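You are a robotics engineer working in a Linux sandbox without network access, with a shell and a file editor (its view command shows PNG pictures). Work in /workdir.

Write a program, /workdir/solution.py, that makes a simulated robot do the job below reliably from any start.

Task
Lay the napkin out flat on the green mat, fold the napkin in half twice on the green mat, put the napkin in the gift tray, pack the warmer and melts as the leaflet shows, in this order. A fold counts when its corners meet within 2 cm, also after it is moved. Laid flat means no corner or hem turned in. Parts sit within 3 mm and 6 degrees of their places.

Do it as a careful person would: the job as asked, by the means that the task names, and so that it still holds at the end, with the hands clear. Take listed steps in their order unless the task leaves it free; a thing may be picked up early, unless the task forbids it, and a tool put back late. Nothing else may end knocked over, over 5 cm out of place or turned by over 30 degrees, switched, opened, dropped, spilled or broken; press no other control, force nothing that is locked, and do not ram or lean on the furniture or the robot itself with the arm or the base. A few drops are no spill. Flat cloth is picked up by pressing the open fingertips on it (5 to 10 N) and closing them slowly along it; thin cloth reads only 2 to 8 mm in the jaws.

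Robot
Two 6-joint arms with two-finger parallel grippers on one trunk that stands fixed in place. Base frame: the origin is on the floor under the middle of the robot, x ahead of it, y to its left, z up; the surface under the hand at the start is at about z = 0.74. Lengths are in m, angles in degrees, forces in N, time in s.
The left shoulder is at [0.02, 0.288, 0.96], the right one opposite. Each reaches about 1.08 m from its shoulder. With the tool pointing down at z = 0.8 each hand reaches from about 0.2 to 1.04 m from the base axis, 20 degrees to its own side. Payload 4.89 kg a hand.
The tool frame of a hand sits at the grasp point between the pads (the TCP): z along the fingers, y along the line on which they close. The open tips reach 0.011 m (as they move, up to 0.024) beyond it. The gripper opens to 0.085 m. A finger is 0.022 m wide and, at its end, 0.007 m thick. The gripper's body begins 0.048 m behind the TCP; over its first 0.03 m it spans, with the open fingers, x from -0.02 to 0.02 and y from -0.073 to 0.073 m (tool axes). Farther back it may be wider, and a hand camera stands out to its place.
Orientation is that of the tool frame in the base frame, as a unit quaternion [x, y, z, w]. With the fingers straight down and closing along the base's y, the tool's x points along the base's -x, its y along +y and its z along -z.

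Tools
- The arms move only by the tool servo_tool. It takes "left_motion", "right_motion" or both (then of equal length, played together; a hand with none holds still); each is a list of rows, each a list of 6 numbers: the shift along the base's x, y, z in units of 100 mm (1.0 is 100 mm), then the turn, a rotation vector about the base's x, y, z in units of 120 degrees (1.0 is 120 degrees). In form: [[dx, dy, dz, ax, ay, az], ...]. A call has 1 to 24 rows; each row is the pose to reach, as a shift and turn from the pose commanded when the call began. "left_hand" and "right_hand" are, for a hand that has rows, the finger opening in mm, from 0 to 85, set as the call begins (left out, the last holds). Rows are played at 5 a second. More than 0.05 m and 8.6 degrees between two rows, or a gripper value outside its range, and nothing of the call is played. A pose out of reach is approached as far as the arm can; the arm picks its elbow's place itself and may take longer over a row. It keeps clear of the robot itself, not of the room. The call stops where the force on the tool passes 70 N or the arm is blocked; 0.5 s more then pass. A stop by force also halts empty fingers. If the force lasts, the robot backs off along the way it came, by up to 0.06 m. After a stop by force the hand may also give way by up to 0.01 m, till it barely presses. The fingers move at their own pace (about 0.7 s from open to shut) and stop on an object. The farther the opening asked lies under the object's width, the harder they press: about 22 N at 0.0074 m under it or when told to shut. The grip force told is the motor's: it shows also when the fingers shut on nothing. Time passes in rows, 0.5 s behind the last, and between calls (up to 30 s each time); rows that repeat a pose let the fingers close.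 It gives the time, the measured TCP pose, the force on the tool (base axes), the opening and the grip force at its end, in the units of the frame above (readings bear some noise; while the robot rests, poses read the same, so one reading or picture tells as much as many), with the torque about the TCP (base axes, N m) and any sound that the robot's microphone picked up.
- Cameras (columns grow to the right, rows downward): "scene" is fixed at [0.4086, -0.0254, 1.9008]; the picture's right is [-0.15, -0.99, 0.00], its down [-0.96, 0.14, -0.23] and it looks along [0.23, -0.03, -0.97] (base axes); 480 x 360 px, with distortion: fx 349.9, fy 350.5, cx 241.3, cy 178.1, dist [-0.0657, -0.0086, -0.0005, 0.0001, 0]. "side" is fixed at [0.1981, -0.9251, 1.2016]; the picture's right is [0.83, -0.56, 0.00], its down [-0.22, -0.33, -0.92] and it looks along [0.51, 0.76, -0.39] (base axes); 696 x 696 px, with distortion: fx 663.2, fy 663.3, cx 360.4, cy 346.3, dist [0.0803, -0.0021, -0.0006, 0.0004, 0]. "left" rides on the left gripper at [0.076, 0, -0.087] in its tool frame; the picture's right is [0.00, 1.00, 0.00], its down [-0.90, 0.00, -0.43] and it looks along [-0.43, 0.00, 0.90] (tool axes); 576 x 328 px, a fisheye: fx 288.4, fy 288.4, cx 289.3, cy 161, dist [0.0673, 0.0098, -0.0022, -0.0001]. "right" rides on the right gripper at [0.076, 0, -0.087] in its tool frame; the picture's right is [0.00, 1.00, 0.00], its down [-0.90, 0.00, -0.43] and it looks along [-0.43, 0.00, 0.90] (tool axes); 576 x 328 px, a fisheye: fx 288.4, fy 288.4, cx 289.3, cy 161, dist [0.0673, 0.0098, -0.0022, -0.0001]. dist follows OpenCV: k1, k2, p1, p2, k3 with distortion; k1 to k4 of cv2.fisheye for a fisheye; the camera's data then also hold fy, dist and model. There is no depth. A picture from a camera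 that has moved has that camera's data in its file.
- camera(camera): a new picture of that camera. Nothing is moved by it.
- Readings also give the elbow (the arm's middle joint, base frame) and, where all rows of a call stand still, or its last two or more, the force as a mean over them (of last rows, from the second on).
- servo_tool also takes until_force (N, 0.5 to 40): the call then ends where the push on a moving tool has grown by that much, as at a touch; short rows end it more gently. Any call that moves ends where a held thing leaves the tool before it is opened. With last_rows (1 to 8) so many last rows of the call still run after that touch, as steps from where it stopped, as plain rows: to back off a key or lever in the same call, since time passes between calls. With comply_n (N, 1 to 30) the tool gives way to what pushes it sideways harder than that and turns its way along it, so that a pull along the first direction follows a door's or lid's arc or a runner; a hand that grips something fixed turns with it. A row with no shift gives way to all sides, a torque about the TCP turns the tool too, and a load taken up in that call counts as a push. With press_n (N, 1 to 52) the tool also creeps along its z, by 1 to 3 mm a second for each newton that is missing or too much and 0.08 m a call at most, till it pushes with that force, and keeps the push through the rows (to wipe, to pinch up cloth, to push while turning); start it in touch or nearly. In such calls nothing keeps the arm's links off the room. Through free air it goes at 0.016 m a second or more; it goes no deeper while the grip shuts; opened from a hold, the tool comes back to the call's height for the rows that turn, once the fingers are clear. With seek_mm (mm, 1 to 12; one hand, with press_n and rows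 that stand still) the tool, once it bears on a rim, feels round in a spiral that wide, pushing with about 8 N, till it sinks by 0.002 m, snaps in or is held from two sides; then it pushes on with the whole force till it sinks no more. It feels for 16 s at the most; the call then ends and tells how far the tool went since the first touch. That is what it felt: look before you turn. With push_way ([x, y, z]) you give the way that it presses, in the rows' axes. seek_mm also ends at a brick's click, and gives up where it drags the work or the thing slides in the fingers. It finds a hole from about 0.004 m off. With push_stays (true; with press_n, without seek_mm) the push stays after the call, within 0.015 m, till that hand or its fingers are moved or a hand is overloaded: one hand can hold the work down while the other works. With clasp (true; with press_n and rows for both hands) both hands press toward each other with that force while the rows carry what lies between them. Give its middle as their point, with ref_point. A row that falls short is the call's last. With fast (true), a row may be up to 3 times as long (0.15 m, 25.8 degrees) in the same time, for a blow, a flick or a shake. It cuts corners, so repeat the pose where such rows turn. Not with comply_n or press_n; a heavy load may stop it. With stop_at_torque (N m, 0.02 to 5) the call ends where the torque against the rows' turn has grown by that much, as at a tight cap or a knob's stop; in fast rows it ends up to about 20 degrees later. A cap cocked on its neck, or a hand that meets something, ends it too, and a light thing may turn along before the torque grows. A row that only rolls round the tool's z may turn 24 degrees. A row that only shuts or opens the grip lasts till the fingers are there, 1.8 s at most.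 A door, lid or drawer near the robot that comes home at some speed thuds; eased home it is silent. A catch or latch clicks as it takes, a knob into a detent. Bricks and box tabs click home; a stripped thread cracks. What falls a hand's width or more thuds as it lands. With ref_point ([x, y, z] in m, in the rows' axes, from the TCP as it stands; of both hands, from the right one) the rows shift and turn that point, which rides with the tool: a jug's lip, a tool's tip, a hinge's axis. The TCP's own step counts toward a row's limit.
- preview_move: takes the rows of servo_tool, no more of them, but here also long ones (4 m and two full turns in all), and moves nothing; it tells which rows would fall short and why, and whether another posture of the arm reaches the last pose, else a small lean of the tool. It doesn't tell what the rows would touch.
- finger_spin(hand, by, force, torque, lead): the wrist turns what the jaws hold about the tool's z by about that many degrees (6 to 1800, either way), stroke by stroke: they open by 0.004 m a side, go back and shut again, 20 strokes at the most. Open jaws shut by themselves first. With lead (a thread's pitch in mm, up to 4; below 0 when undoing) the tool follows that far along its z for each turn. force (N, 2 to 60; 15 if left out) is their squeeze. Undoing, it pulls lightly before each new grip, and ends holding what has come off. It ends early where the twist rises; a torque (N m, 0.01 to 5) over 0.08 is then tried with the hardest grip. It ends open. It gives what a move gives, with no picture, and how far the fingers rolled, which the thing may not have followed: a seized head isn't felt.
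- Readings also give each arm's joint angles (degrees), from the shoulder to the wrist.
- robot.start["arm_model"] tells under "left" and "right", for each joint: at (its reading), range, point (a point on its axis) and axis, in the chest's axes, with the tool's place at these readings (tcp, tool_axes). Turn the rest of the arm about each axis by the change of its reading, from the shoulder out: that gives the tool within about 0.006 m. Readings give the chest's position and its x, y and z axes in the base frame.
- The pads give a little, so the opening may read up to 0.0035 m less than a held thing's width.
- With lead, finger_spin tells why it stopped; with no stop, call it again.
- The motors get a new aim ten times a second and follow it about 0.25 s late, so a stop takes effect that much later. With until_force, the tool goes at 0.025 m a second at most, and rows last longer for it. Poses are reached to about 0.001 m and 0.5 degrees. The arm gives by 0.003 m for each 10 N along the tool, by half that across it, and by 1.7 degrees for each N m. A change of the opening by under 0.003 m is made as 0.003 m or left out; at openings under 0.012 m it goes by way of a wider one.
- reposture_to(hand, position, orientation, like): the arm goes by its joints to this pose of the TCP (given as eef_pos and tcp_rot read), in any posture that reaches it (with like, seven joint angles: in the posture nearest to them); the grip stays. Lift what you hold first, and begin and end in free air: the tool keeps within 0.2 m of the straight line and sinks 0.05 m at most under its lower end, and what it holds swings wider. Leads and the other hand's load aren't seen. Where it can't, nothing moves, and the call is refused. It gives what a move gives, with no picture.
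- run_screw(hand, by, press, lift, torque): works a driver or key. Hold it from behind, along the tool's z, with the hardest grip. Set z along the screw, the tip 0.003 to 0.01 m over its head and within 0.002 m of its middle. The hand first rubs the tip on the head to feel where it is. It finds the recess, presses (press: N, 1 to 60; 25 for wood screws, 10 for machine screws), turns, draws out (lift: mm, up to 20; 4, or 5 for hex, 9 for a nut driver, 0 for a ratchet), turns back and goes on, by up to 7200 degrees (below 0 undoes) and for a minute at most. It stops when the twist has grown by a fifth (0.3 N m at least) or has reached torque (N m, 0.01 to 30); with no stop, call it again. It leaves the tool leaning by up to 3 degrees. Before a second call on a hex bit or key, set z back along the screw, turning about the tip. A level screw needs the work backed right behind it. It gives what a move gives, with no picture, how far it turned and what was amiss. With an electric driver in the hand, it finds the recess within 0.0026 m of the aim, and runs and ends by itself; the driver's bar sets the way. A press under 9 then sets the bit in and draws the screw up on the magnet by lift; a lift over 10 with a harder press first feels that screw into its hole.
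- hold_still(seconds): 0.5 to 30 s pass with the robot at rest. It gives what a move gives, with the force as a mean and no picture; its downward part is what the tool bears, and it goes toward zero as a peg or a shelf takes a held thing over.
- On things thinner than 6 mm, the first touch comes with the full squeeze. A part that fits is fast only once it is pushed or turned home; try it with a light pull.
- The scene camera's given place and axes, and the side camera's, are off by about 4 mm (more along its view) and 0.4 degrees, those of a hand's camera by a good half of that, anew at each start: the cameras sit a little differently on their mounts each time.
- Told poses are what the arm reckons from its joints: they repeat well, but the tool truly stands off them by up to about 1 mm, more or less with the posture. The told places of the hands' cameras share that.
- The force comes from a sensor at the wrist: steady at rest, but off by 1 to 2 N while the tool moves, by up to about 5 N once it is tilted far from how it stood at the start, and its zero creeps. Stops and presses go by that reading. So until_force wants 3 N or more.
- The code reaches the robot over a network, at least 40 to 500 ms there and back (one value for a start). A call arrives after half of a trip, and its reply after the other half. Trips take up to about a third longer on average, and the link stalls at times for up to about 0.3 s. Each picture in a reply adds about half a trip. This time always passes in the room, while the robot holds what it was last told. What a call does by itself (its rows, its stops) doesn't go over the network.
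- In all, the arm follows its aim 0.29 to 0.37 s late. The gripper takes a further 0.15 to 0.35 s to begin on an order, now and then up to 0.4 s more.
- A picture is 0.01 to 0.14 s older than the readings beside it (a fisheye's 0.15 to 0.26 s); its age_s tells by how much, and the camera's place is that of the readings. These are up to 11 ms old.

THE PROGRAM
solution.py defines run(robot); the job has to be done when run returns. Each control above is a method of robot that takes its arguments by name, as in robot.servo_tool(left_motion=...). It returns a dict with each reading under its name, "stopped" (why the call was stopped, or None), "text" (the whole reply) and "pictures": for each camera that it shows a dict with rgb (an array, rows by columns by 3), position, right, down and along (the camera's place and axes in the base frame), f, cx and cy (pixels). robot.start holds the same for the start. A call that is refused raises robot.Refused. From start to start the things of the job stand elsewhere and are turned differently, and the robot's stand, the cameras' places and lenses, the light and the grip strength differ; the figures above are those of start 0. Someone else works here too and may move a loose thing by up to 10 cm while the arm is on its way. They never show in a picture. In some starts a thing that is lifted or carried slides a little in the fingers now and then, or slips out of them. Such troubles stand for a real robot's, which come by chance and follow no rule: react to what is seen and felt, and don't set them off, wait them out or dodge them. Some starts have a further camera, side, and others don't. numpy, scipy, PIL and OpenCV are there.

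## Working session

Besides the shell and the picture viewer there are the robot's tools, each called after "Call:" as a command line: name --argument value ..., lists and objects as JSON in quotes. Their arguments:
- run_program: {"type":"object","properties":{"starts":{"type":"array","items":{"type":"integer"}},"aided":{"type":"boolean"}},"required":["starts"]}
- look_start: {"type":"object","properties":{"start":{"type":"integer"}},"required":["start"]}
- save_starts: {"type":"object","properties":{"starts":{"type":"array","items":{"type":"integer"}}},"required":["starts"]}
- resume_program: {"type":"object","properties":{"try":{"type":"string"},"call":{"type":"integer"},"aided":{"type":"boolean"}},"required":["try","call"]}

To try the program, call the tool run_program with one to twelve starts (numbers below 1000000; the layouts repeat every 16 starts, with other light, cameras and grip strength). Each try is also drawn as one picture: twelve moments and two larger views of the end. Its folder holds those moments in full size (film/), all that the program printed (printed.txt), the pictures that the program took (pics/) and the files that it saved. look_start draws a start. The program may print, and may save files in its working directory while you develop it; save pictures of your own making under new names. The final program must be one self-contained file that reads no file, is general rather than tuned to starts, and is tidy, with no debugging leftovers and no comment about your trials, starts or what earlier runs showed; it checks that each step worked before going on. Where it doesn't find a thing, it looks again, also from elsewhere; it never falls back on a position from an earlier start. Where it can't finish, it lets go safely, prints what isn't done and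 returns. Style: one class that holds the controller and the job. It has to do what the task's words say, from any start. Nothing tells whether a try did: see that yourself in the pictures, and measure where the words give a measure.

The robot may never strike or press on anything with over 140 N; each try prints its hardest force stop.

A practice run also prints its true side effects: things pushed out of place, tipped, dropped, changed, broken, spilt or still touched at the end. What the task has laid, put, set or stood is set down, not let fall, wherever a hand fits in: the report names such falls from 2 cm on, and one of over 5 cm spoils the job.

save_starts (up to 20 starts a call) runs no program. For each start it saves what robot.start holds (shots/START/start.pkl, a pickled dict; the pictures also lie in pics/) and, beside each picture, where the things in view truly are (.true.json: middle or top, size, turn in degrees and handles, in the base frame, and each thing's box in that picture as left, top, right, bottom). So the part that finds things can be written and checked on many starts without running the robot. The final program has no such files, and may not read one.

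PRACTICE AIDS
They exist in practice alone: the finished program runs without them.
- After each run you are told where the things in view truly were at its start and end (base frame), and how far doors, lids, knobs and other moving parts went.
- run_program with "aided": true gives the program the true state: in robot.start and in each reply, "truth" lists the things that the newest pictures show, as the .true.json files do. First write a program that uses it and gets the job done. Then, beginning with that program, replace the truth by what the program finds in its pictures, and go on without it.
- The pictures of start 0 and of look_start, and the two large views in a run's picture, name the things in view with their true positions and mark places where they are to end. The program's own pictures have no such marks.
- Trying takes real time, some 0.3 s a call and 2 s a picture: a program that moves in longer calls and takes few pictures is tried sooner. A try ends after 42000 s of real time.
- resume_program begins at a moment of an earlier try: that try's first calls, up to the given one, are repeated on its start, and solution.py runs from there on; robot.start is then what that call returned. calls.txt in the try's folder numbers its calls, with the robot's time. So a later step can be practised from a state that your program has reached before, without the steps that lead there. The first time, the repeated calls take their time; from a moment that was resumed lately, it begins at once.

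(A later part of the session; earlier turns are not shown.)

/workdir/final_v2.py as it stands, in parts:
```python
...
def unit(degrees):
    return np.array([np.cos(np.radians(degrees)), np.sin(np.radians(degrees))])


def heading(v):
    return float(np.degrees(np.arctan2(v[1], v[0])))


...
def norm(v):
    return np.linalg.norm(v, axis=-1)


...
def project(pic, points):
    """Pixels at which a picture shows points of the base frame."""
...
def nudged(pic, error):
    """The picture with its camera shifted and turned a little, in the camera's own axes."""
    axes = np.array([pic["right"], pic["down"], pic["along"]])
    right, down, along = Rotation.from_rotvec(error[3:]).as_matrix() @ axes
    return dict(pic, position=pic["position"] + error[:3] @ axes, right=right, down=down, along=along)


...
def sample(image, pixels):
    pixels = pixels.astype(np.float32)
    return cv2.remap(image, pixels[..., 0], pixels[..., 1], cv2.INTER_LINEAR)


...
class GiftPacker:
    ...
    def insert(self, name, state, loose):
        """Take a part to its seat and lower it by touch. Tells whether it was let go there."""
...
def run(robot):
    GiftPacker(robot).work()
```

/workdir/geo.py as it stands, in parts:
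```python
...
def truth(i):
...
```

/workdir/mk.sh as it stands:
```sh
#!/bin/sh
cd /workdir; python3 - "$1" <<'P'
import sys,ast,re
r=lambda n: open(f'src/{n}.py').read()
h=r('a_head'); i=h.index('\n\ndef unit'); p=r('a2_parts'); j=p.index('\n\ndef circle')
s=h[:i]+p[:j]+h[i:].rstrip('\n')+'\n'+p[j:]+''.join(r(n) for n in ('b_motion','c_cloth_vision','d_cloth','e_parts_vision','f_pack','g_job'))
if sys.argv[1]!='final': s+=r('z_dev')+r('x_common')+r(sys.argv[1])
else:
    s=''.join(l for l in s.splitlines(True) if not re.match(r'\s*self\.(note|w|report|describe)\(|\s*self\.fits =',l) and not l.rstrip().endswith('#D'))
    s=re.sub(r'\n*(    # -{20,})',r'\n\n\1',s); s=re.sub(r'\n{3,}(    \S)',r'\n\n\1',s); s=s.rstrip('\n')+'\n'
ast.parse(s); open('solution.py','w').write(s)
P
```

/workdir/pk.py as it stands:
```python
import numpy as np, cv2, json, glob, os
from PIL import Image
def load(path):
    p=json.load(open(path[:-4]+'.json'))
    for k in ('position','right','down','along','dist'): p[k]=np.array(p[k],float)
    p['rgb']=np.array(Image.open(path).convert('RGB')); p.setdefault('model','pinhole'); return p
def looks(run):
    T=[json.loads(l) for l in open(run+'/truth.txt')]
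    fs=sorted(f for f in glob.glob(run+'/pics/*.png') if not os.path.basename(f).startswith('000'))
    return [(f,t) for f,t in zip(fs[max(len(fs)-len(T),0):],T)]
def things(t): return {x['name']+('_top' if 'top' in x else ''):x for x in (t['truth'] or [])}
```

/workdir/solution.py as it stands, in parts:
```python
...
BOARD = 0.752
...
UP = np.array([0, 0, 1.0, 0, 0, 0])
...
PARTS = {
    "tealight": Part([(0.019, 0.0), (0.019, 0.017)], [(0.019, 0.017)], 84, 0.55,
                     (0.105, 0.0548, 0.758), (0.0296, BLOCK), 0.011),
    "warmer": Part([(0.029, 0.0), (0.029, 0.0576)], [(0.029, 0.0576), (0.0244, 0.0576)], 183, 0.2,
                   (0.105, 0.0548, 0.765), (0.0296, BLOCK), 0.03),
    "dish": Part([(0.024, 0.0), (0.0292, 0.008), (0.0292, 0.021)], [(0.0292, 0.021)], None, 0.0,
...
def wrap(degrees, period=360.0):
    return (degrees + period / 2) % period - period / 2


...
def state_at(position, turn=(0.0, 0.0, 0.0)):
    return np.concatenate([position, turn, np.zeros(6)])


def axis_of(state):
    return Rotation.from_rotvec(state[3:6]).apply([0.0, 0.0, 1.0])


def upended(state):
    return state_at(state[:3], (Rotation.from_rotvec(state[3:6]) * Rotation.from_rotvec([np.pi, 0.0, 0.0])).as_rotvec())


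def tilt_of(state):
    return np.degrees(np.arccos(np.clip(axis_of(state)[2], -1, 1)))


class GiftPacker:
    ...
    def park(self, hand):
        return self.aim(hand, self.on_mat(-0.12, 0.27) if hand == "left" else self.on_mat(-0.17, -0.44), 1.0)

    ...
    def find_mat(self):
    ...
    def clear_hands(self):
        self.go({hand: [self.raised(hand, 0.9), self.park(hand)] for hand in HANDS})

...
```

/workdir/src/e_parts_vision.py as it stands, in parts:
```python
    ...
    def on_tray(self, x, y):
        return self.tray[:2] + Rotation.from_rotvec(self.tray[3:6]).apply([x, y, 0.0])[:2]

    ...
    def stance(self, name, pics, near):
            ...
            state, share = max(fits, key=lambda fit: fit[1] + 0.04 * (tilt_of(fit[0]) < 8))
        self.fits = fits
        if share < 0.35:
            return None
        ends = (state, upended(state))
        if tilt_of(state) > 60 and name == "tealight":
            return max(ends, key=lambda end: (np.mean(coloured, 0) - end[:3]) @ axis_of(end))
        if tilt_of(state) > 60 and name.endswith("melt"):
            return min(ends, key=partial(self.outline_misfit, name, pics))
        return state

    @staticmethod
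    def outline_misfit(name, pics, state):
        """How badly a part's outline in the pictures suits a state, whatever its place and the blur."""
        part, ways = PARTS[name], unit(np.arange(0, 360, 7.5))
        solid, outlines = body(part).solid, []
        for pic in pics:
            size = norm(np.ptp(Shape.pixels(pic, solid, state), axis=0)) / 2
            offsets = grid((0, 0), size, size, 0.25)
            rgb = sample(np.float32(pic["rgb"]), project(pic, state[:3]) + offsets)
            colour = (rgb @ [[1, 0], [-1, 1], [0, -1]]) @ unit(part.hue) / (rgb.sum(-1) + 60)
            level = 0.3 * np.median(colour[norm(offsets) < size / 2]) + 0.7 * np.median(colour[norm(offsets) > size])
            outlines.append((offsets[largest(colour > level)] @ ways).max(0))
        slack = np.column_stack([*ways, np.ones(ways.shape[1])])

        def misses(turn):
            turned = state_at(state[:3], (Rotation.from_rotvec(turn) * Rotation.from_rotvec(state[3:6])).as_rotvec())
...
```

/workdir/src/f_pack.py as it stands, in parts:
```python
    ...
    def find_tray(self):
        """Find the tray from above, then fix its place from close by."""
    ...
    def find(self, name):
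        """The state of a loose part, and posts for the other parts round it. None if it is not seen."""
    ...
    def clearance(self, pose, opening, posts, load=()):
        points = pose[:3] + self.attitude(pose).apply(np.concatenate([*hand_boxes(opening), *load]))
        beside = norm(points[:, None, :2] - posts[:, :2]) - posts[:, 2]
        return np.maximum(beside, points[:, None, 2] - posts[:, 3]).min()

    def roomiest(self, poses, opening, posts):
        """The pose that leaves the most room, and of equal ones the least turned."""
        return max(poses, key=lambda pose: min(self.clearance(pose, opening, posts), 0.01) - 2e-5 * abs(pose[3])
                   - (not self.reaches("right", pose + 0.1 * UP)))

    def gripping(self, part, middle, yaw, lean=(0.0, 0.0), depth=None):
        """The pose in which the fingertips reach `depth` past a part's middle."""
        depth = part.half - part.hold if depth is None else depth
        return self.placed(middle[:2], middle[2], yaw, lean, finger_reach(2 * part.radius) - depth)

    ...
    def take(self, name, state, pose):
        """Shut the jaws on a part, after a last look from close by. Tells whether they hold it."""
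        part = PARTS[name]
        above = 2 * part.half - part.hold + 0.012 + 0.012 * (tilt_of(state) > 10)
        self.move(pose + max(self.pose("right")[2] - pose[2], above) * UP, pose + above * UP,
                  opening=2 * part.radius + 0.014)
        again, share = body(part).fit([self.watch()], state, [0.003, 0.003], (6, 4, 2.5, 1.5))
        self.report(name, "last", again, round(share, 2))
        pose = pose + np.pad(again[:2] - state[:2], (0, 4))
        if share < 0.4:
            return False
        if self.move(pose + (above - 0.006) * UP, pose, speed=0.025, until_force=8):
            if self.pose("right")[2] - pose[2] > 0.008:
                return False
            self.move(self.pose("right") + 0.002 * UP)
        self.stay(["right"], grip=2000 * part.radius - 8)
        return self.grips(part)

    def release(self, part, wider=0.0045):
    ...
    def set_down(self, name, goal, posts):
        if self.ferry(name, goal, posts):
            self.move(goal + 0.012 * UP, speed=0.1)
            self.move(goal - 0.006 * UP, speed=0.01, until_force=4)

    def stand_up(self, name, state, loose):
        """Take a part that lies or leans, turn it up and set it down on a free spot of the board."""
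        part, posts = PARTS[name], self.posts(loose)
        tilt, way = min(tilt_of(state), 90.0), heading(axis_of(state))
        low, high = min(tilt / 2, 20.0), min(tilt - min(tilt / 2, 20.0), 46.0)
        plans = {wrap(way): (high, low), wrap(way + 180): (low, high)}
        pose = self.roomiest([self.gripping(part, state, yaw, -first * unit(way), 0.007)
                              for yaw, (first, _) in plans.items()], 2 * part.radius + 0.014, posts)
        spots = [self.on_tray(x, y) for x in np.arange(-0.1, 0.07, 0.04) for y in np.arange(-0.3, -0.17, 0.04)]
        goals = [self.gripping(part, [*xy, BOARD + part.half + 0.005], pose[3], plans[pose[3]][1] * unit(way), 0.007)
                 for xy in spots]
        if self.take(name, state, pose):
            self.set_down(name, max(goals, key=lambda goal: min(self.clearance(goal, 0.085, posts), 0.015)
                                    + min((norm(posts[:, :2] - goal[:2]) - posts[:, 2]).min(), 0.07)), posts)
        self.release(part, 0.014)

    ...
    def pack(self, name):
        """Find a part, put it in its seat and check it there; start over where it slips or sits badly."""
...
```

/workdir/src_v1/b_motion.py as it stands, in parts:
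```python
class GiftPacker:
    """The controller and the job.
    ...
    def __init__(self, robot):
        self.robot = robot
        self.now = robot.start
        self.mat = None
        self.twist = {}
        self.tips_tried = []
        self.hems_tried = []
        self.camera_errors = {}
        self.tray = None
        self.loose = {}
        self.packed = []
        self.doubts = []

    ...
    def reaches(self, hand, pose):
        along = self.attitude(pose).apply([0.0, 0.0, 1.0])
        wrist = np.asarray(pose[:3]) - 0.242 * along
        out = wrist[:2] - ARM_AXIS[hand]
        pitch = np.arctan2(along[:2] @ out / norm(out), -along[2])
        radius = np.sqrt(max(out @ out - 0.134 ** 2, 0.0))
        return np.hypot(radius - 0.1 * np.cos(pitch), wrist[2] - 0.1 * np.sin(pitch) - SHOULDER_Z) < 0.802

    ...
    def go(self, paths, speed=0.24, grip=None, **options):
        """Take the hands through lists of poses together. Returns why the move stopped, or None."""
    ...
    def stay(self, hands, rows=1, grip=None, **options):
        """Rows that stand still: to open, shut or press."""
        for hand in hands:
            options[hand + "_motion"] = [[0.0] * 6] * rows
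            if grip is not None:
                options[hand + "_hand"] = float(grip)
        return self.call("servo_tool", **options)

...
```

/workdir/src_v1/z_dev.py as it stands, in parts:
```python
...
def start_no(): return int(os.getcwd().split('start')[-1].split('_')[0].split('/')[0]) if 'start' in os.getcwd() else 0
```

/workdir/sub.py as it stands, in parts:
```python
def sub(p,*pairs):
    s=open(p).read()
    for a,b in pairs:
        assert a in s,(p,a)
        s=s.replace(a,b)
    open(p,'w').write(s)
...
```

View /workdir/v/flip.png

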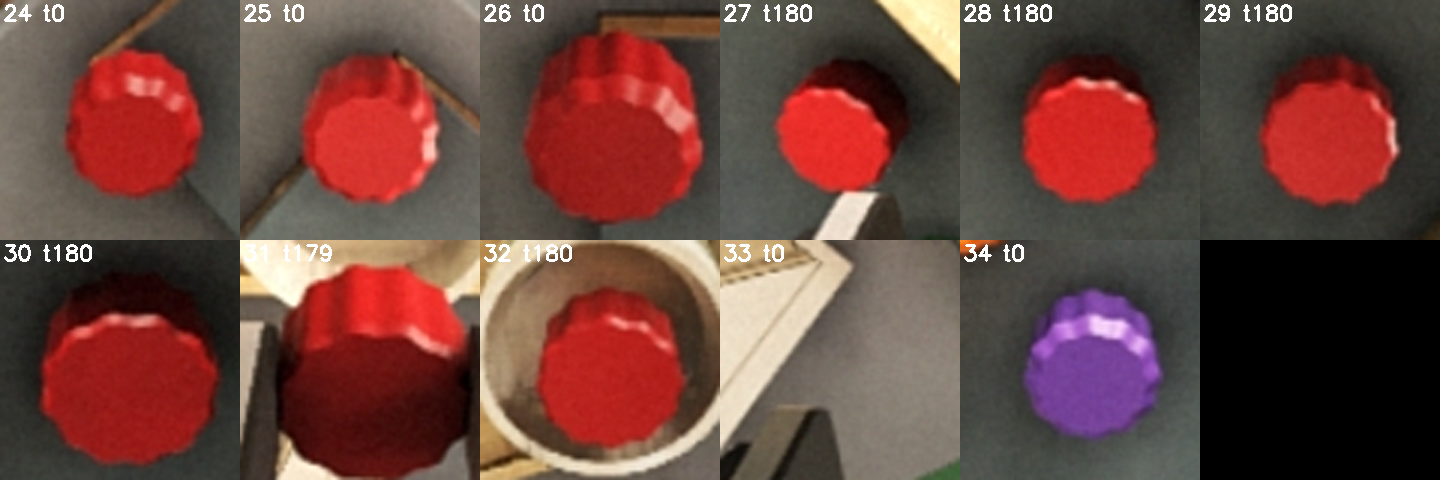

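```bash
cd /workdir && cat > bev.py <<'EOF'
import json,glob,re,os,sys,numpy as np,cv2
from multiprocessing import Pool
from scipy.spatial.transform import Rotation
import final_v2 as S
from pk import load,things
def looks(run):
    T=[json.loads(l) for l in open(run+'/truth.txt')]
    fs=sorted((f for f in glob.glob(run+'/pics/*.png') if not os.path.basename(f).startswith('000')),key=lambda f:int(os.path.basename(f).split('_')[0]))
    return list(zip(fs[max(len(fs)-len(T),0):],T))
def prep(f,err):
    pic=load(f); lab=cv2.cvtColor(np.asarray(pic['rgb'],np.float32)/255,cv2.COLOR_RGB2Lab)*np.float32([0.7,1,1])
    return S.nudged(dict(pic,free=np.full(pic['rgb'].shape[:2],255,np.uint8),lab=cv2.GaussianBlur(lab,(0,0),0.7)),err)
def cases(run,names=r'\w+ melt'):
    L={t['n']:f for f,t in looks(run)}; n=0; err=None; out=[]
    for l in open(run+'/log.txt'):
        m=re.search(r'look \w+ (\d+)',l)
        if m: n=int(m[1])
        m=re.search(r'calib right (\[.*\])',l)
        if m and err is None: err=np.array(eval(m[1])[6:])/1000
        m=re.search(rf'P ({names}) stance (\[.*?\]) tilt (\d+).*TRUE (\[.*?\]) (\d+)',l)
        if m and (int(m[5])<4 or int(m[5])>170): out.append((m[1],np.array(eval(m[2]))/1000,int(m[5]),[prep(L[k],err) for k in (n-1,n)],eval(m[4])))
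    return out
def ring(pics,state,r):
    v=[]
    for pic in pics:
        ways=S.unit(S.heading(pic['position'][:2]-state[:2])+np.arange(-90,91,7.5)).T
        a,b=(S.sample(pic['lab'],S.project(pic,state[:3]+np.column_stack([q*ways,np.full(len(ways),0.0092)]))[None]) for q in r)
        v.append(S.norm(a-b).mean())
    return np.mean(v)
def one(run):
    return [(run[5:],n,t,round((s[2]-tr[2])*1000,1),[round(ring(p,s,r),2) for r in ((0.003,0.0065),(0.008,0.0115),(0.008,0.0125),(0.008,0.0135),(0.008,0.0145),(0.008,0.016))]) for n,s,t,p,tr in cases(run)]
if __name__=='__main__':
    runs=sorted(sum((glob.glob(f'runs/{r}_start*') for r in sys.argv[1:]),[]))
    with Pool(4) as p: R=sum(p.map(one,runs),[])
    up=np.array([r[4] for r in R if r[2]<4]); print(len(up)); print(np.percentile(up,[0,2,10,50,100],axis=0).round(2))
    print('ratios',np.percentile(up[:,1:]/up[:,:1],[0,2,10,50],axis=0).round(2))
    for r in R:
        if r[2]>4: print(r[:4],[float(x) for x in r[4]])
EOF
timeout 100 python3 bev.py 063 056
grep -h " P \|held thing" runs/056_start120/log.txt | grep -v TEXT | cut -c1-200 | head; python3 - <<'EOF'
import sys; sys.path.insert(0,'/workdir')
from bev import *
L=looks('runs/056_start120'); tiles=[]
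for f,t in L:
    x=things(t).get('beeswax tealight')
    if x and x['tilt']>30 and t['cam']=='right' and len(tiles)<6:
        print(t['n'],x['centre'],x['tilt'],x['foot_top_z'],np.round(t['right'][0],3))
        pic=load(f); u,v=S.project(pic,np.array(x['centre'])).astype(int)
        im=np.pad(pic['rgb'],((60,60),(60,60),(0,0)))[v:v+120,u:u+120]
        tiles.append(cv2.resize(im,(240,240),interpolation=cv2.INTER_CUBIC))
cv2.imwrite('v/tea.png',np.hstack(tiles)[...,::-1])
EOF
```

```text
113
[[ 0.24  2.5   4.01  5.34 10.04 23.21]
 [ 0.33  2.72  4.63  6.23 10.42 23.84]
 [ 0.43  3.63  5.62  6.92 11.82 27.06]
 [ 0.65  5.91  9.27 10.7  16.46 33.12]
 [ 1.23 15.15 22.94 24.66 29.54 46.39]]
ratios [[ 2.2   3.76  5.04 10.52 25.91]
 [ 3.47  5.28  6.17 12.12 28.55]
 [ 5.32  8.24 10.12 15.81 33.05]
 [ 8.68 13.57 15.86 24.61 49.7 ]]
('063_start212', 'red melt', 180, np.float64(3.9)) [0.6700000166893005, 0.9800000190734863, 3.440000057220459, 12.140000343322754, 26.09000015258789, 51.70000076293945]
[3006s c810.9] P tealight stance [489.5, -377.3, 760.8] tilt 1 [(np.float64(0.77), 1, -141), (np.float64(0.76), 1, -155), (np.float64(0.76), 0, -80)] TRUE [0.489, -0.377, 0.764] 0 err [0.5, -0.3, -3.2
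[3010s c815.3] P tealight last [489.3, -377.3, 760.8] tilt 1 0.78 TRUE [0.489, -0.377, 0.764] 0 err [0.3, -0.3, -3.2]
[3017s c822.8]    servo_tool {'right_motion': 13} STOP stopped in row 13 (right hand): the held thing left the tool; the commanded pose is now the measured one |r [0.7003, -0.1521, 0.8386][0.0, -0.0, 
135 [0.691, -0.137, 0.774] 138 [0.748, 0.8] [  0.7    -0.152   0.854 -39.878  -0.147  -0.069]
136 [0.691, -0.137, 0.774] 138 [0.748, 0.8] [ 0.488 -0.391  1.1   -0.344 -0.115  0.   ]
137 [0.691, -0.137, 0.774] 138 [0.748, 0.8] [ 6.2800e-01 -4.5200e-01  1.0300e+00  5.0311e+01 -4.9000e-02  1.0400e-01]
138 [0.691, -0.137, 0.774] 138 [0.748, 0.8] [ 6.2800e-01 -2.3200e-01  1.0300e+00 -5.0055e+01  7.0000e-03 -2.5600e-01]
139 [0.691, -0.137, 0.774] 138 [0.748, 0.8] [ 0.488 -0.392  1.1    0.115 -0.344  0.114]
140 [0.691, -0.137, 0.774] 138 [0.748, 0.8] [ 0.628 -0.452  1.03  49.798  0.     0.   ]
```

View /workdir/v/tea.png

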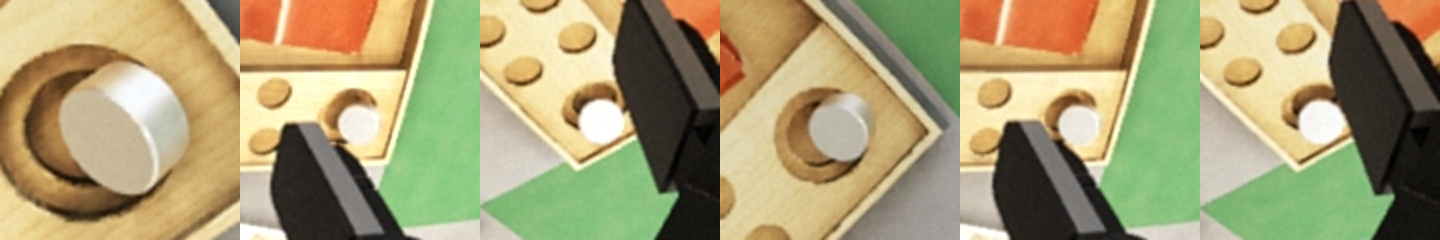

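```bash
cd /workdir && cp -r src src_v2 && python3 - <<'EOF'
from sub import sub
sub('src/b_motion.py',("        self.packed = []\n","        self.handled = set()\n        self.packed = []\n"))
sub('src/e_parts_vision.py',("""            return min(ends, key=partial(self.outline_misfit, name, pics))
        return state
""","""            return min(ends, key=partial(self.outline_misfit, name, pics))
        self.w("bevel", name, round(float(self.bevel_contrast(pics, state)), 2))
        if tilt_of(state) < 9 and name.endswith("melt") and name in self.handled:
            if self.bevel_contrast(pics, state) < 1.9:
                return state_at(state[:3] - 0.003 * UP[:3], [np.pi, 0.0, 0.0])
        return state

    @staticmethod
    def bevel_contrast(pics, state):
        \"\"\"How plainly a standing melt shows the bevel round its top. Upside down it is flat up to its edge.\"\"\"
        steps = []
        for pic in pics:
            near_side = unit(heading(pic["position"][:2] - state[:2]) + np.arange(-90, 91, 7.5)).T
            rings = np.pad(np.multiply.outer([0.008, 0.0115], near_side), ((0, 0), (0, 0), (0, 1))) + 0.0092 * UP[:3]
            face, bevel = sample(pic["lab"], project(pic, state[:3] + rings))
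            steps.append(norm(bevel - face))
        return np.mean(steps)
"""))
sub('src/f_pack.py',("""        self.stay(["right"], grip=2000 * part.radius - 8)
""","""        self.stay(["right"], grip=2000 * part.radius - 8)
        self.handled.add(name)
"""),
("""        \"\"\"Take a part that lies or leans, turn it up and set it down on a free spot of the board.\"\"\"
        part, posts = PARTS[name], self.posts(loose)
        tilt, way = min(tilt_of(state), 90.0), heading(axis_of(state))
        low, high = min(tilt / 2, 20.0), min(tilt - min(tilt / 2, 20.0), 46.0)
        plans = {wrap(way): (high, low), wrap(way + 180): (low, high)}
        pose = self.roomiest([self.gripping(part, state, yaw, -first * unit(way), 0.007)
                              for yaw, (first, _) in plans.items()], 2 * part.radius + 0.014, posts)
        spots = [self.on_tray(x, y) for x in np.arange(-0.1, 0.07, 0.04) for y in np.arange(-0.3, -0.17, 0.04)]
        goals = [self.gripping(part, [*xy, BOARD + part.half + 0.005], pose[3], plans[pose[3]][1] * unit(way), 0.007)
                 for xy in spots]
        if self.take(name, state, pose):
            self.set_down(name, max(goals, key=lambda goal: min(self.clearance(goal, 0.085, posts), 0.015)
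                                    + min((norm(posts[:, :2] - goal[:2]) - posts[:, 2]).min(), 0.07)), posts)
""","""        \"\"\"Turn a part up, or from its top onto its side, and set it down on a free spot of the board.\"\"\"
        part, posts, tilt = PARTS[name], self.posts(loose), min(tilt_of(state), 90.0)
        low, high = min(tilt / 2, 20.0), min(tilt - min(tilt / 2, 20.0), 46.0)
        ways = [heading(axis_of(state))] if tilt_of(state) < 170 else range(105, 256, 30)
        leans = {wrap(way + turn): (-first * unit(way), second * unit(way))
                 for way in ways for turn, first, second in ((0, high, low), (180, low, high))}
        pose = self.roomiest([self.gripping(part, state, yaw, first, 0.007) for yaw, (first, _) in leans.items()],
                             2 * part.radius + 0.014, posts)
        spots = [self.on_tray(x, y) for x in np.arange(-0.1, 0.07, 0.04) for y in np.arange(-0.3, -0.17, 0.04)]
        goals = [self.gripping(part, [*xy, BOARD + part.half + 0.005], pose[3], leans[pose[3]][1], 0.007)
                 for xy in spots]
        if self.take(name, state, pose):
            self.set_down(name, max(goals, key=lambda goal: min(self.clearance(goal, 0.085, posts), 0.015)
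                                    + min((norm(posts[:, :2] - goal[:2]) - posts[:, 2]).min(), 0.07)
                                    - (not self.reaches("right", goal + 0.05 * UP))), posts)
"""))
EOF
cat > src/run43.py <<'EOF'
def run(robot):
    c=Dev(robot); c.fits=[]; c.CAP=560
    small=['purple melt','orange melt','green melt','pink melt']; j=start_no()
    try:
        c.find_mat(); c.go({"left": c.park("left")}); c.find_tray()
        for name in (small[j%4],small[(j+1+j//4%3)%4]):
            state,loose=c.find(name)
            c.w('P',name,'SETUP 1'); c.stand_up(name,state_at(state[:3]-0.001*UP[:3],[np.pi,0,0]),loose)
            state,loose=c.find(name)
            if state is not None and 60<tilt_of(state)<120:
                c.w('P',name,'SETUP 2'); c.stand_up(name,upended(state),loose)
            c.w('P',name,'PACK'); print(name,c.pack(name))
        c.clear_hands()
    except TimeoutError: print('cap')
    import os; os._exit(1)
EOF
./mk.sh final && cp solution.py final_v3.py && python3 lint.py | head -2 && python3 - <<'EOF'
import numpy as np, types, final_v3 as S
from bev import cases
for n,s,t,p,tr in cases('runs/063_start212'): print(n,t,round(float(S.GiftPacker.bevel_contrast(p,S.state_at(s))),2))
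# dry run of stand_up's plan
c=S.GiftPacker(types.SimpleNamespace(start={})); c.take=lambda n,s,p:(print('take',np.round(p,3),c.reaches('right',p)),True)[1]; c.set_down=lambda n,g,p:print('  goal',np.round(g,3),c.reaches('right',g)); c.release=lambda *a:None
for tr,xy in (((.732,-.107),(.884,-.372)),((.532,-.107),(.448,-.381)),((.682,-.057),(.684,-.208)),((.732,-.207),(.70,-.50))):
    c.tray=S.state_at([*tr,0.]); c.stand_up('green melt',S.state_at([*xy,.7625],[np.pi,0,0]),[]); c.stand_up('green melt',S.state_at([*xy,.7665],[np.pi/2,0,0]),[])
EOF
./mk.sh run43 && python3 -c "import solution"
```

```text
undefined attrs {'profile'}
1673 lines; >120: 0 max 120
red melt 0 7.74
red melt 180 0.98
purple melt 0 11.31
purple melt 0 10.26
orange melt 0 15.15
green melt 0 9.46
pink melt 0 9.57
pink melt 0 10.28
take [  0.878  -0.37    0.779 -15.     19.319  -5.176] True
  goal [  0.644  -0.41    0.779 -15.    -44.433  11.906] True
take [ 0.884 -0.378  0.783 90.    -0.    20.   ] True
  goal [  0.632  -0.395   0.779  90.      0.    -46.   ] True
take [  0.442  -0.379   0.779 -15.     19.319  -5.176] True
  goal [  0.444  -0.41    0.779 -15.    -44.433  11.906] True
take [  0.448  -0.393   0.778 -90.     -0.     46.   ] True
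  goal [  0.432  -0.401   0.784 -90.      0.    -20.   ] True
take [ 0.682 -0.214  0.779 75.     5.176 19.319] True
  goal [  0.585  -0.345   0.779  75.    -11.906 -44.433] True
take [  0.684  -0.22    0.778 -90.     -0.     46.   ] True
  goal [  0.582  -0.351   0.784 -90.      0.    -20.   ] True
take [  0.694  -0.498   0.779 -15.     19.319  -5.176] True
  goal [  0.644  -0.51    0.779 -15.    -44.433  11.906] True
take [  0.7    -0.512   0.778 -90.     -0.     46.   ] True
  goal [  0.632  -0.501   0.784 -90.      0.    -20.   ] True
```

```bash
cd /workdir && sed -i "s/    import os; os._exit(1)/    raise SystemError('flip experiment')/" src/run43.py && ./mk.sh run43 && python3 -c "import solution"; tail -4 solution.py
```

```text
            c.w('P',name,'PACK'); print(name,c.pack(name))
        c.clear_hands()
    except TimeoutError: print('cap')
    raise SystemError('flip experiment')
```

Call:
run_program --starts '[213,214,215,216,217,218,219,220]' --aided true

```text
start 213: the program crashed; ended at 454 s after 246 calls; force stops 0; side effects: none; picture: runs/064_start213/film.png
truly, at the start (base frame, m): napkin middle [0.742, 0.257, 0.763], its own corners [[0.656, 0.305, 0.742], [0.71, 0.211, 0.741], [0.683, 0.242, 0.76], [0.885, 0.238, 0.741]], 21% lying open; green mat top [0.798, 0.248, 0.74], turned -90.0 degrees; gift tray top [0.685, -0.107, 0.758], turned -90.0 degrees; beeswax tealight middle [0.638, -0.277, 0.764], turned -90.0 degrees; melt warmer middle [0.804, -0.285, 0.781], turned 76.0 degrees; warmer dish middle [0.87, -0.397, 0.762], turned -110.0 degrees; pink wax melt middle [0.728, -0.265, 0.762], turned -11.0 degrees; green wax melt middle [0.657, -0.376, 0.762], turned -68.0 degrees; orange wax melt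 middle [0.888, -0.315, 0.762], turned -149.0 degrees; purple wax melt middle [0.716, -0.315, 0.762], turned -23.0 degrees; red wax melt middle [0.624, -0.474, 0.756], turned 122.0 degrees; gift board middle [0.736, -0.222, 0.746], turned -90.0 degrees; gift tray middle [0.732, -0.107, 0.765], turned -90.0 degrees; gift leaflet middle [1.089, -0.21, 0.873], turned -79.0 degrees
truly, at the end (base frame, m): napkin middle [0.742, 0.257, 0.763], its own corners [[0.656, 0.305, 0.742], [0.71, 0.211, 0.741], [0.683, 0.242, 0.76], [0.885, 0.238, 0.741]], 21% lying open; green mat top [0.798, 0.248, 0.74], turned -90.0 degrees; gift tray top [0.685, -0.107, 0.758], turned -90.0 degrees; beeswax tealight middle [0.639, -0.277, 0.764], turned -90.0 degrees; melt warmer middle [0.804, -0.285, 0.781], turned 76.0 degrees; warmer dish middle [0.87, -0.397, 0.762], turned -110.0 degrees; pink wax melt middle [0.728, -0.265, 0.762], turned -11.0 degrees; green wax melt middle [0.657, -0.376, 0.762], turned -68.0 degrees; orange wax melt middle [0.863, -0.126, 0.775], turned -171.0 degrees; purple wax melt middle [0.863, -0.178, 0.775], turned -151.0 degrees; red wax melt middle [0.624, -0.474, 0.756], turned 122.0 degrees; gift board middle [0.736, -0.222, 0.746], turned -90.0 degrees; gift tray middle [0.732, -0.107, 0.765], turned -90.0 degrees
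orange melt True
purple melt True
Traceback (most recent call last):
  File "solution.py", line 1853, in run
    raise SystemError('flip experiment')
SystemError: flip experiment

start 214: the program crashed; ended at 419 s after 208 calls; force stops 0; side effects: none; picture: runs/064_start214/film.png
truly, at the start (base frame, m): napkin middle [0.755, 0.252, 0.764], its own corners [[0.656, 0.276, 0.741], [0.73, 0.193, 0.741], [0.729, 0.228, 0.793], [0.885, 0.302, 0.742]], 22% lying open; green mat top [0.748, 0.298, 0.74], turned -90.0 degrees; gift tray top [0.635, -0.057, 0.758], turned -90.0 degrees; beeswax tealight middle [0.588, -0.227, 0.764], turned -90.0 degrees; melt warmer middle [0.787, -0.236, 0.781], turned 34.0 degrees; warmer dish middle [0.8, -0.36, 0.762], turned -44.0 degrees; pink wax melt middle [0.679, -0.362, 0.762], turned -90.0 degrees; green wax melt middle [0.679, -0.222, 0.762], turned -90.0 degrees; orange wax melt middle [0.605, -0.279, 0.762], turned 71.0 degrees; purple wax melt middle [0.679, -0.292, 0.762], turned -90.0 degrees; red wax melt middle [0.654, -0.439, 0.755], turned 4.0 degrees; gift board middle [0.686, -0.172, 0.746], turned -90.0 degrees; gift tray middle [0.682, -0.057, 0.765], turned -90.0 degrees
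truly, at the end (base frame, m): napkin middle [0.755, 0.252, 0.764], its own corners [[0.656, 0.276, 0.741], [0.73, 0.193, 0.741], [0.729, 0.228, 0.793], [0.885, 0.302, 0.742]], 22% lying open; green mat top [0.748, 0.298, 0.74], turned -90.0 degrees; gift tray top [0.633, -0.058, 0.758], turned -90.0 degrees; beeswax tealight middle [0.589, -0.227, 0.764], turned -90.0 degrees; melt warmer middle [0.787, -0.236, 0.781], turned 34.0 degrees; warmer dish middle [0.8, -0.36, 0.762], turned -44.0 degrees; pink wax melt middle [0.679, -0.362, 0.762], turned -90.0 degrees; green wax melt middle [0.76, -0.13, 0.775], turned 173.0 degrees; orange wax melt middle [0.81, -0.079, 0.775], turned -158.0 degrees; purple wax melt middle [0.679, -0.292, 0.762], turned -90.0 degrees; red wax melt middle [0.654, -0.439, 0.755], turned 4.0 degrees; gift board middle [0.686, -0.172, 0.746], turned -90.0 degrees; gift tray middle [0.681, -0.058, 0.765], turned -90.0 degrees
green melt True
orange melt True
Traceback (most recent call last):
  File "solution.py", line 1853, in run
    raise SystemError('flip experiment')
SystemError: flip experiment

start 215: the program crashed; ended at 381 s after 243 calls; force stops 0; side effects: none; picture: runs/064_start215/film.png
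truly, at the start (base frame, m): napkin middle [0.651, 0.195, 0.762], its own corners [[0.554, 0.209, 0.753], [0.63, 0.126, 0.741], [0.599, 0.167, 0.77], [0.681, 0.287, 0.742]], 19% lying open; green mat top [0.698, 0.148, 0.74], turned -90.0 degrees; gift tray top [0.585, -0.207, 0.758], turned -90.0 degrees; beeswax tealight middle [0.539, -0.363, 0.764], turned -86.0 degrees; melt warmer middle [0.755, -0.407, 0.781], turned -123.0 degrees; warmer dish middle [0.719, -0.497, 0.762], turned -90.0 degrees; pink wax melt middle [0.655, -0.426, 0.762], turned -83.0 degrees; green wax melt middle [0.598, -0.374, 0.762], turned 23.0 degrees; orange wax melt middle [0.559, -0.512, 0.762], turned -90.0 degrees; purple wax melt middle [0.592, -0.44, 0.762], turned -55.0 degrees; red wax melt middle [0.482, -0.431, 0.762], turned 47.0 degrees; gift board middle [0.636, -0.322, 0.746], turned -90.0 degrees; gift tray middle [0.632, -0.207, 0.765], turned -90.0 degrees; gift leaflet middle [0.928, -0.344, 0.873], turned -91.0 degrees
truly, at the end (base frame, m): napkin middle [0.651, 0.195, 0.762], its own corners [[0.554, 0.209, 0.753], [0.63, 0.126, 0.741], [0.599, 0.167, 0.77], [0.681, 0.287, 0.742]], 19% lying open; green mat top [0.698, 0.148, 0.74], turned -90.0 degrees; gift tray top [0.584, -0.207, 0.758], turned -90.0 degrees; beeswax tealight middle [0.525, -0.358, 0.764], turned -96.0 degrees; melt warmer middle [0.755, -0.407, 0.781], turned -123.0 degrees; warmer dish middle [0.719, -0.497, 0.762], turned -90.0 degrees; pink wax melt middle [0.711, -0.228, 0.775], turned -62.0 degrees; green wax melt middle [0.529, -0.396, 0.762], turned 45.0 degrees; orange wax melt middle [0.559, -0.512, 0.762], turned -90.0 degrees; purple wax melt middle [0.592, -0.44,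 0.762], turned -55.0 degrees; red wax melt middle [0.482, -0.431, 0.762], turned 47.0 degrees; gift board middle [0.636, -0.322, 0.746], turned -90.0 degrees; gift tray middle [0.631, -0.207, 0.765], turned -90.0 degrees; gift leaflet middle [0.928, -0.344, 0.873], turned -91.0 degrees
pink melt True
green melt False
Traceback (most recent call last):
  File "solution.py", line 1853, in run
    raise SystemError('flip experiment')
SystemError: flip experiment

start 216: the program crashed; ended at 325 s after 193 calls; force stops 0; side effects: none; picture: runs/064_start216/film.png
truly, at the start (base frame, m): napkin middle [0.666, 0.094, 0.764], its own corners [[0.575, 0.089, 0.742], [0.624, -0.003, 0.741], [0.619, 0.026, 0.744], [0.714, 0.221, 0.754]], 21% lying open; green mat top [0.648, 0.148, 0.74], turned -90.0 degrees; gift tray top [0.535, -0.207, 0.758], turned -90.0 degrees; beeswax tealight middle [0.488, -0.377, 0.764], turned -90.0 degrees; melt warmer middle [0.691, -0.377, 0.781], turned -73.0 degrees; warmer dish middle [0.72, -0.478, 0.762], turned 21.0 degrees; pink wax melt middle [0.574, -0.464, 0.762], turned 95.0 degrees; green wax melt middle [0.602, -0.396, 0.762], turned -163.0 degrees; orange wax melt middle [0.509, -0.512, 0.762], turned -90.0 degrees; purple wax melt middle [0.521, -0.449, 0.762], turned 180.0 degrees; red wax melt middle [0.423, -0.405, 0.762], turned 90.0 degrees; gift board middle [0.586, -0.322, 0.746], turned -90.0 degrees; gift tray middle [0.582, -0.207, 0.765], turned -90.0 degrees; gift leaflet middle [0.929, -0.262, 0.873], turned -107.0 degrees; blue t-shirt middle [0.777, -0.697, 0.775], its own corners (two of the hem, then the upper outer ends) [[0.696, -0.692, 0.742], [0.772, -0.674, 0.741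], [0.793, -0.795, 0.741], [0.716, -0.624, 0.743]], the middle of its top edge [0.869, -0.75, 0.742], 17% lying open
truly, at the end (base frame, m): napkin middle [0.666, 0.094, 0.764], its own corners [[0.575, 0.089, 0.742], [0.624, -0.003, 0.741], [0.619, 0.026, 0.744], [0.714, 0.221, 0.754]], 21% lying open; green mat top [0.648, 0.148, 0.74], turned -90.0 degrees; gift tray top [0.535, -0.207, 0.758], turned -90.0 degrees; beeswax tealight middle [0.489, -0.377, 0.764], turned -90.0 degrees; melt warmer middle [0.691, -0.377, 0.781], turned -73.0 degrees; warmer dish middle [0.72, -0.478, 0.762], turned 21.0 degrees; pink wax melt middle [0.574, -0.464, 0.762], turned 95.0 degrees; green wax melt middle [0.602, -0.396, 0.762], turned -163.0 degrees; orange wax melt middle [0.712, -0.227, 0.775], turned -115.0 degrees; purple wax melt middle [0.712, -0.279, 0.775], turned 90.0 degrees; red wax melt middle [0.423, -0.405, 0.762], turned 90.0 degrees; gift board middle [0.586, -0.322, 0.746], turned -90.0 degrees; gift tray middle [0.582, -0.207, 0.765], turned -90.0 degrees
purple melt True
orange melt True
Traceback (most recent call last):
  File "solution.py", line 1853, in run
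    raise SystemError('flip experiment')
SystemError: flip experiment

start 217: the program crashed; ended at 400 s after 255 calls; force stops 0; side effects: none; picture: runs/064_start217/film.png
truly, at the start (base frame, m): napkin middle [0.748, 0.209, 0.764], its own corners [[0.652, 0.206, 0.741], [0.734, 0.134, 0.741], [0.696, 0.156, 0.769], [0.799, 0.336, 0.741]], 19% lying open; green mat top [0.798, 0.248, 0.74], turned -90.0 degrees; gift tray top [0.685, -0.107, 0.758], turned -90.0 degrees; beeswax tealight middle [0.638, -0.277, 0.764], turned -90.0 degrees; melt warmer middle [0.846, -0.275, 0.781], turned -178.0 degrees; warmer dish middle [0.794, -0.404, 0.762], turned 107.0 degrees; pink wax melt middle [0.723, -0.251, 0.762], turned 107.0 degrees; green wax melt middle [0.884, -0.372, 0.762], turned 4.0 degrees; orange wax melt middle [0.764, -0.299, 0.762], turned -89.0 degrees; purple wax melt middle [0.678, -0.355, 0.762], turned -94.0 degrees; red wax melt middle [0.589, -0.447, 0.762], turned 141.0 degrees; gift tray middle [0.732, -0.107, 0.765], turned -90.0 degrees; gift board middle [0.736, -0.222, 0.746], turned -90.0 degrees
truly, at the end (base frame, m): napkin middle [0.748, 0.209, 0.764], its own corners [[0.652, 0.206, 0.741], [0.734, 0.134, 0.741], [0.696, 0.156, 0.769], [0.799, 0.336, 0.741]], 19% lying open; green mat top [0.798, 0.248, 0.74], turned -90.0 degrees; gift tray top [0.685, -0.107, 0.758], turned -90.0 degrees; beeswax tealight middle [0.642, -0.274, 0.764], turned -92.0 degrees; melt warmer middle [0.846, -0.275, 0.781], turned -178.0 degrees; warmer dish middle [0.794, -0.404, 0.762], turned 107.0 degrees; pink wax melt middle [0.723, -0.251, 0.762], turned 107.0 degrees; green wax melt middle [0.812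, -0.179, 0.775], turned 15.0 degrees; orange wax melt middle [0.862, -0.127, 0.775], turned 139.0 degrees; purple wax melt middle [0.68, -0.353, 0.762], turned -94.0 degrees; red wax melt middle [0.589, -0.447, 0.762], turned 141.0 degrees; gift board middle [0.736, -0.222, 0.746], turned -90.0 degrees; gift tray middle [0.732, -0.107, 0.765], turned -90.0 degrees
orange melt True
green melt True
Traceback (most recent call last):
  File "solution.py", line 1853, in run
    raise SystemError('flip experiment')
SystemError: flip experiment

start 218: the program crashed; ended at 232 s after 149 calls; force stops 0; side effects: none; picture: runs/064_start218/film.png
truly, at the start (base frame, m): napkin middle [0.718, 0.178, 0.764], its own corners [[0.618, 0.175, 0.749], [0.705, 0.099, 0.741], [0.67, 0.14, 0.78], [0.78, 0.305, 0.749]], 20% lying open; green mat top [0.748, 0.148, 0.74], turned -90.0 degrees; gift tray top [0.635, -0.207, 0.758], turned -90.0 degrees; beeswax tealight middle [0.623, -0.403, 0.764], turned -13.0 degrees; melt warmer middle [0.813, -0.376, 0.781], turned -101.0 degrees; warmer dish middle [0.769, -0.497, 0.762], turned -90.0 degrees; pink wax melt middle [0.693, -0.463, 0.762], turned 22.0 degrees; green wax melt middle [0.709, -0.41, 0.762], turned 2.0 degrees; orange wax melt middle [0.609, -0.512, 0.762], turned -90.0 degrees; purple wax melt middle [0.838, -0.478, 0.762], turned 45.0 degrees; red wax melt middle [0.539, -0.519, 0.762], turned 88.0 degrees; gift tray middle [0.682, -0.207, 0.765], turned -90.0 degrees; gift board middle [0.686, -0.322, 0.746], turned -90.0 degrees
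truly, at the end (base frame, m): napkin middle [0.718, 0.178, 0.764], its own corners [[0.618, 0.175, 0.749], [0.705, 0.099, 0.741], [0.67, 0.14, 0.78], [0.78, 0.305, 0.749]], 20% lying open; green mat top [0.748, 0.148, 0.74], turned -90.0 degrees; gift tray top [0.634, -0.207, 0.758], turned -90.0 degrees; beeswax tealight middle [0.623, -0.403, 0.764], turned -13.0 degrees; melt warmer middle [0.813, -0.376, 0.781], turned -101.0 degrees; warmer dish middle [0.769, -0.497, 0.762], turned -90.0 degrees; pink wax melt middle [0.762, -0.226, 0.775], turned 10.0 degrees; green wax melt middle [0.761, -0.279, 0.775], turned 60.0 degrees; orange wax melt middle [0.609, -0.512, 0.762], turned -90.0 degrees; purple wax melt middle [0.838, -0.478, 0.762], turned 45.0 degrees; red wax melt middle [0.539, -0.519, 0.762], turned 88.0 degrees; gift board middle [0.686, -0.322, 0.746], turned -90.0 degrees; gift tray middle [0.682, -0.207, 0.765], turned -90.0 degrees
green melt True
pink melt True
Traceback (most recent call last):
  File "solution.py", line 1853, in run
    raise SystemError('flip experiment')
SystemError: flip experiment

start 219: the program crashed; ended at 293 s after 193 calls; force stops 0; side effects: none; picture: runs/064_start219/film.png
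truly, at the start (base frame, m): napkin middle [0.716, 0.134, 0.76], its own corners [[0.609, 0.141, 0.744], [0.667, 0.072, 0.741], [0.692, 0.065, 0.757], [0.815, 0.228, 0.757]], 25% lying open; green mat top [0.748, 0.148, 0.74], turned -90.0 degrees; gift tray top [0.635, -0.207, 0.758], turned -90.0 degrees; beeswax tealight middle [0.635, -0.355, 0.764], turned -84.0 degrees; melt warmer middle [0.769, -0.397, 0.781], turned -90.0 degrees; warmer dish middle [0.75, -0.494, 0.762], turned 36.0 degrees; pink wax melt middle [0.679, -0.512, 0.762], turned -90.0 degrees; green wax melt middle [0.834, -0.436, 0.762], turned -124.0 degrees; orange wax melt middle [0.598, -0.448, 0.762], turned -60.0 degrees; purple wax melt middle [0.676, -0.42, 0.762], turned 25.0 degrees; red wax melt middle [0.53, -0.396, 0.762], turned -110.0 degrees; gift board middle [0.686, -0.322, 0.746], turned -90.0 degrees; gift tray middle [0.682, -0.207, 0.765], turned -90.0 degrees; blue t-shirt middle [0.877, -0.697, 0.775], its own corners (two of the hem, then the upper outer ends) [[0.796, -0.692, 0.742], [0.872, -0.674, 0.741], [0.893, -0.795, 0.741], [0.816, -0.624, 0.743]], the middle of its top edge [0.969, -0.75, 0.742], 17% lying open; gift leaflet middle [1.086, -0.244, 0.873], turned -99.0 degrees
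truly, at the end (base frame, m): napkin middle [0.716, 0.134, 0.76], its own corners [[0.609, 0.141, 0.744], [0.667, 0.072, 0.741], [0.692, 0.065, 0.757], [0.815, 0.228, 0.757]], 25% lying open; green mat top [0.748, 0.148, 0.74], turned -90.0 degrees; gift tray top [0.635, -0.207, 0.758], turned -90.0 degrees; beeswax tealight middle [0.635, -0.355, 0.764], turned -84.0 degrees; melt warmer middle [0.769, -0.397, 0.781], turned -90.0 degrees; warmer dish middle [0.75, -0.494, 0.762], turned 36.0 degrees; pink wax melt middle [0.761, -0.228, 0.775], turned -139.0 degrees; green wax melt middle [0.834, -0.436, 0.762], turned -124.0 degrees; orange wax melt middle [0.598, -0.448, 0.762], turned -60.0 degrees; purple wax melt middle [0.812, -0.28, 0.775], turned 46.0 degrees; red wax melt middle [0.53, -0.396, 0.762], turned -110.0 degrees; gift board middle [0.686, -0.322, 0.746], turned -90.0 degrees; gift tray middle [0.682, -0.207, 0.765], turned -90.0 degrees
pink melt True
purple melt True
Traceback (most recent call last):
  File "solution.py", line 1853, in run
    raise SystemError('flip experiment')
SystemError: flip experiment

start 220: the program crashed; ended at 234 s after 151 calls; force stops 0; side effects: none; picture: runs/064_start220/film.png
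truly, at the start (base frame, m): napkin middle [0.615, 0.292, 0.763], its own corners [[0.543, 0.35, 0.743], [0.581, 0.238, 0.741], [0.591, 0.275, 0.801], [0.759, 0.304, 0.741]], 23% lying open; green mat top [0.598, 0.248, 0.74], turned -90.0 degrees; gift tray top [0.485, -0.107, 0.758], turned -90.0 degrees; beeswax tealight middle [0.69, -0.369, 0.764], turned 170.0 degrees; melt warmer middle [0.619, -0.297, 0.781], turned -90.0 degrees; warmer dish middle [0.619, -0.397, 0.762], turned -90.0 degrees; pink wax melt middle [0.468, -0.327, 0.762], turned 128.0 degrees; green wax melt middle [0.448, -0.381, 0.762], turned -81.0 degrees; orange wax melt middle [0.531, -0.4, 0.762], turned -58.0 degrees; purple wax melt middle [0.523, -0.324, 0.762], turned 85.0 degrees; red wax melt middle [0.398, -0.4, 0.762], turned -180.0 degrees; gift board middle [0.536, -0.222, 0.746], turned -90.0 degrees; gift leaflet middle [0.88, -0.136, 0.873], turned -99.0 degrees; gift tray middle [0.532, -0.107, 0.765], turned -90.0 degrees; blue t-shirt middle [0.727, -0.597, 0.775], its own corners (two of the hem, then the upper outer ends) [[0.647, -0.592, 0.742], [0.722, -0.574, 0.741], [0.744, -0.695, 0.741], [0.666, -0.524, 0.743]], the middle of its top edge [0.819, -0.649, 0.742], 17% lying open
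truly, at the end (base frame, m): napkin middle [0.615, 0.292, 0.763], its own corners [[0.543, 0.35, 0.743], [0.581, 0.238, 0.741], [0.591, 0.275, 0.801], [0.759, 0.304, 0.741]], 23% lying open; green mat top [0.598, 0.248, 0.74], turned -90.0 degrees; gift tray top [0.485, -0.107, 0.758], turned -90.0 degrees; beeswax tealight middle [0.69, -0.369, 0.764], turned 170.0 degrees; melt warmer middle [0.619, -0.297, 0.781], turned -90.0 degrees; warmer dish middle [0.619, -0.397, 0.762], turned -90.0 degrees; pink wax melt middle [0.468, -0.327, 0.762], turned 128.0 degrees; green wax melt middle [0.611, -0.179, 0.775], turned -72.0 degrees; orange wax melt middle [0.531, -0.4, 0.762], turned -58.0 degrees; purple wax melt middle [0.663, -0.179, 0.775], turned 114.0 degrees; red wax melt middle [0.398, -0.4, 0.762], turned -180.0 degrees; gift board middle [0.536, -0.222, 0.746], turned -90.0 degrees; gift tray middle [0.532, -0.107, 0.765], turned -90.0 degrees
purple melt True
green melt True
Traceback (most recent call last):
  File "solution.py", line 1853, in run
    raise SystemError('flip experiment')
SystemError: flip experiment
```

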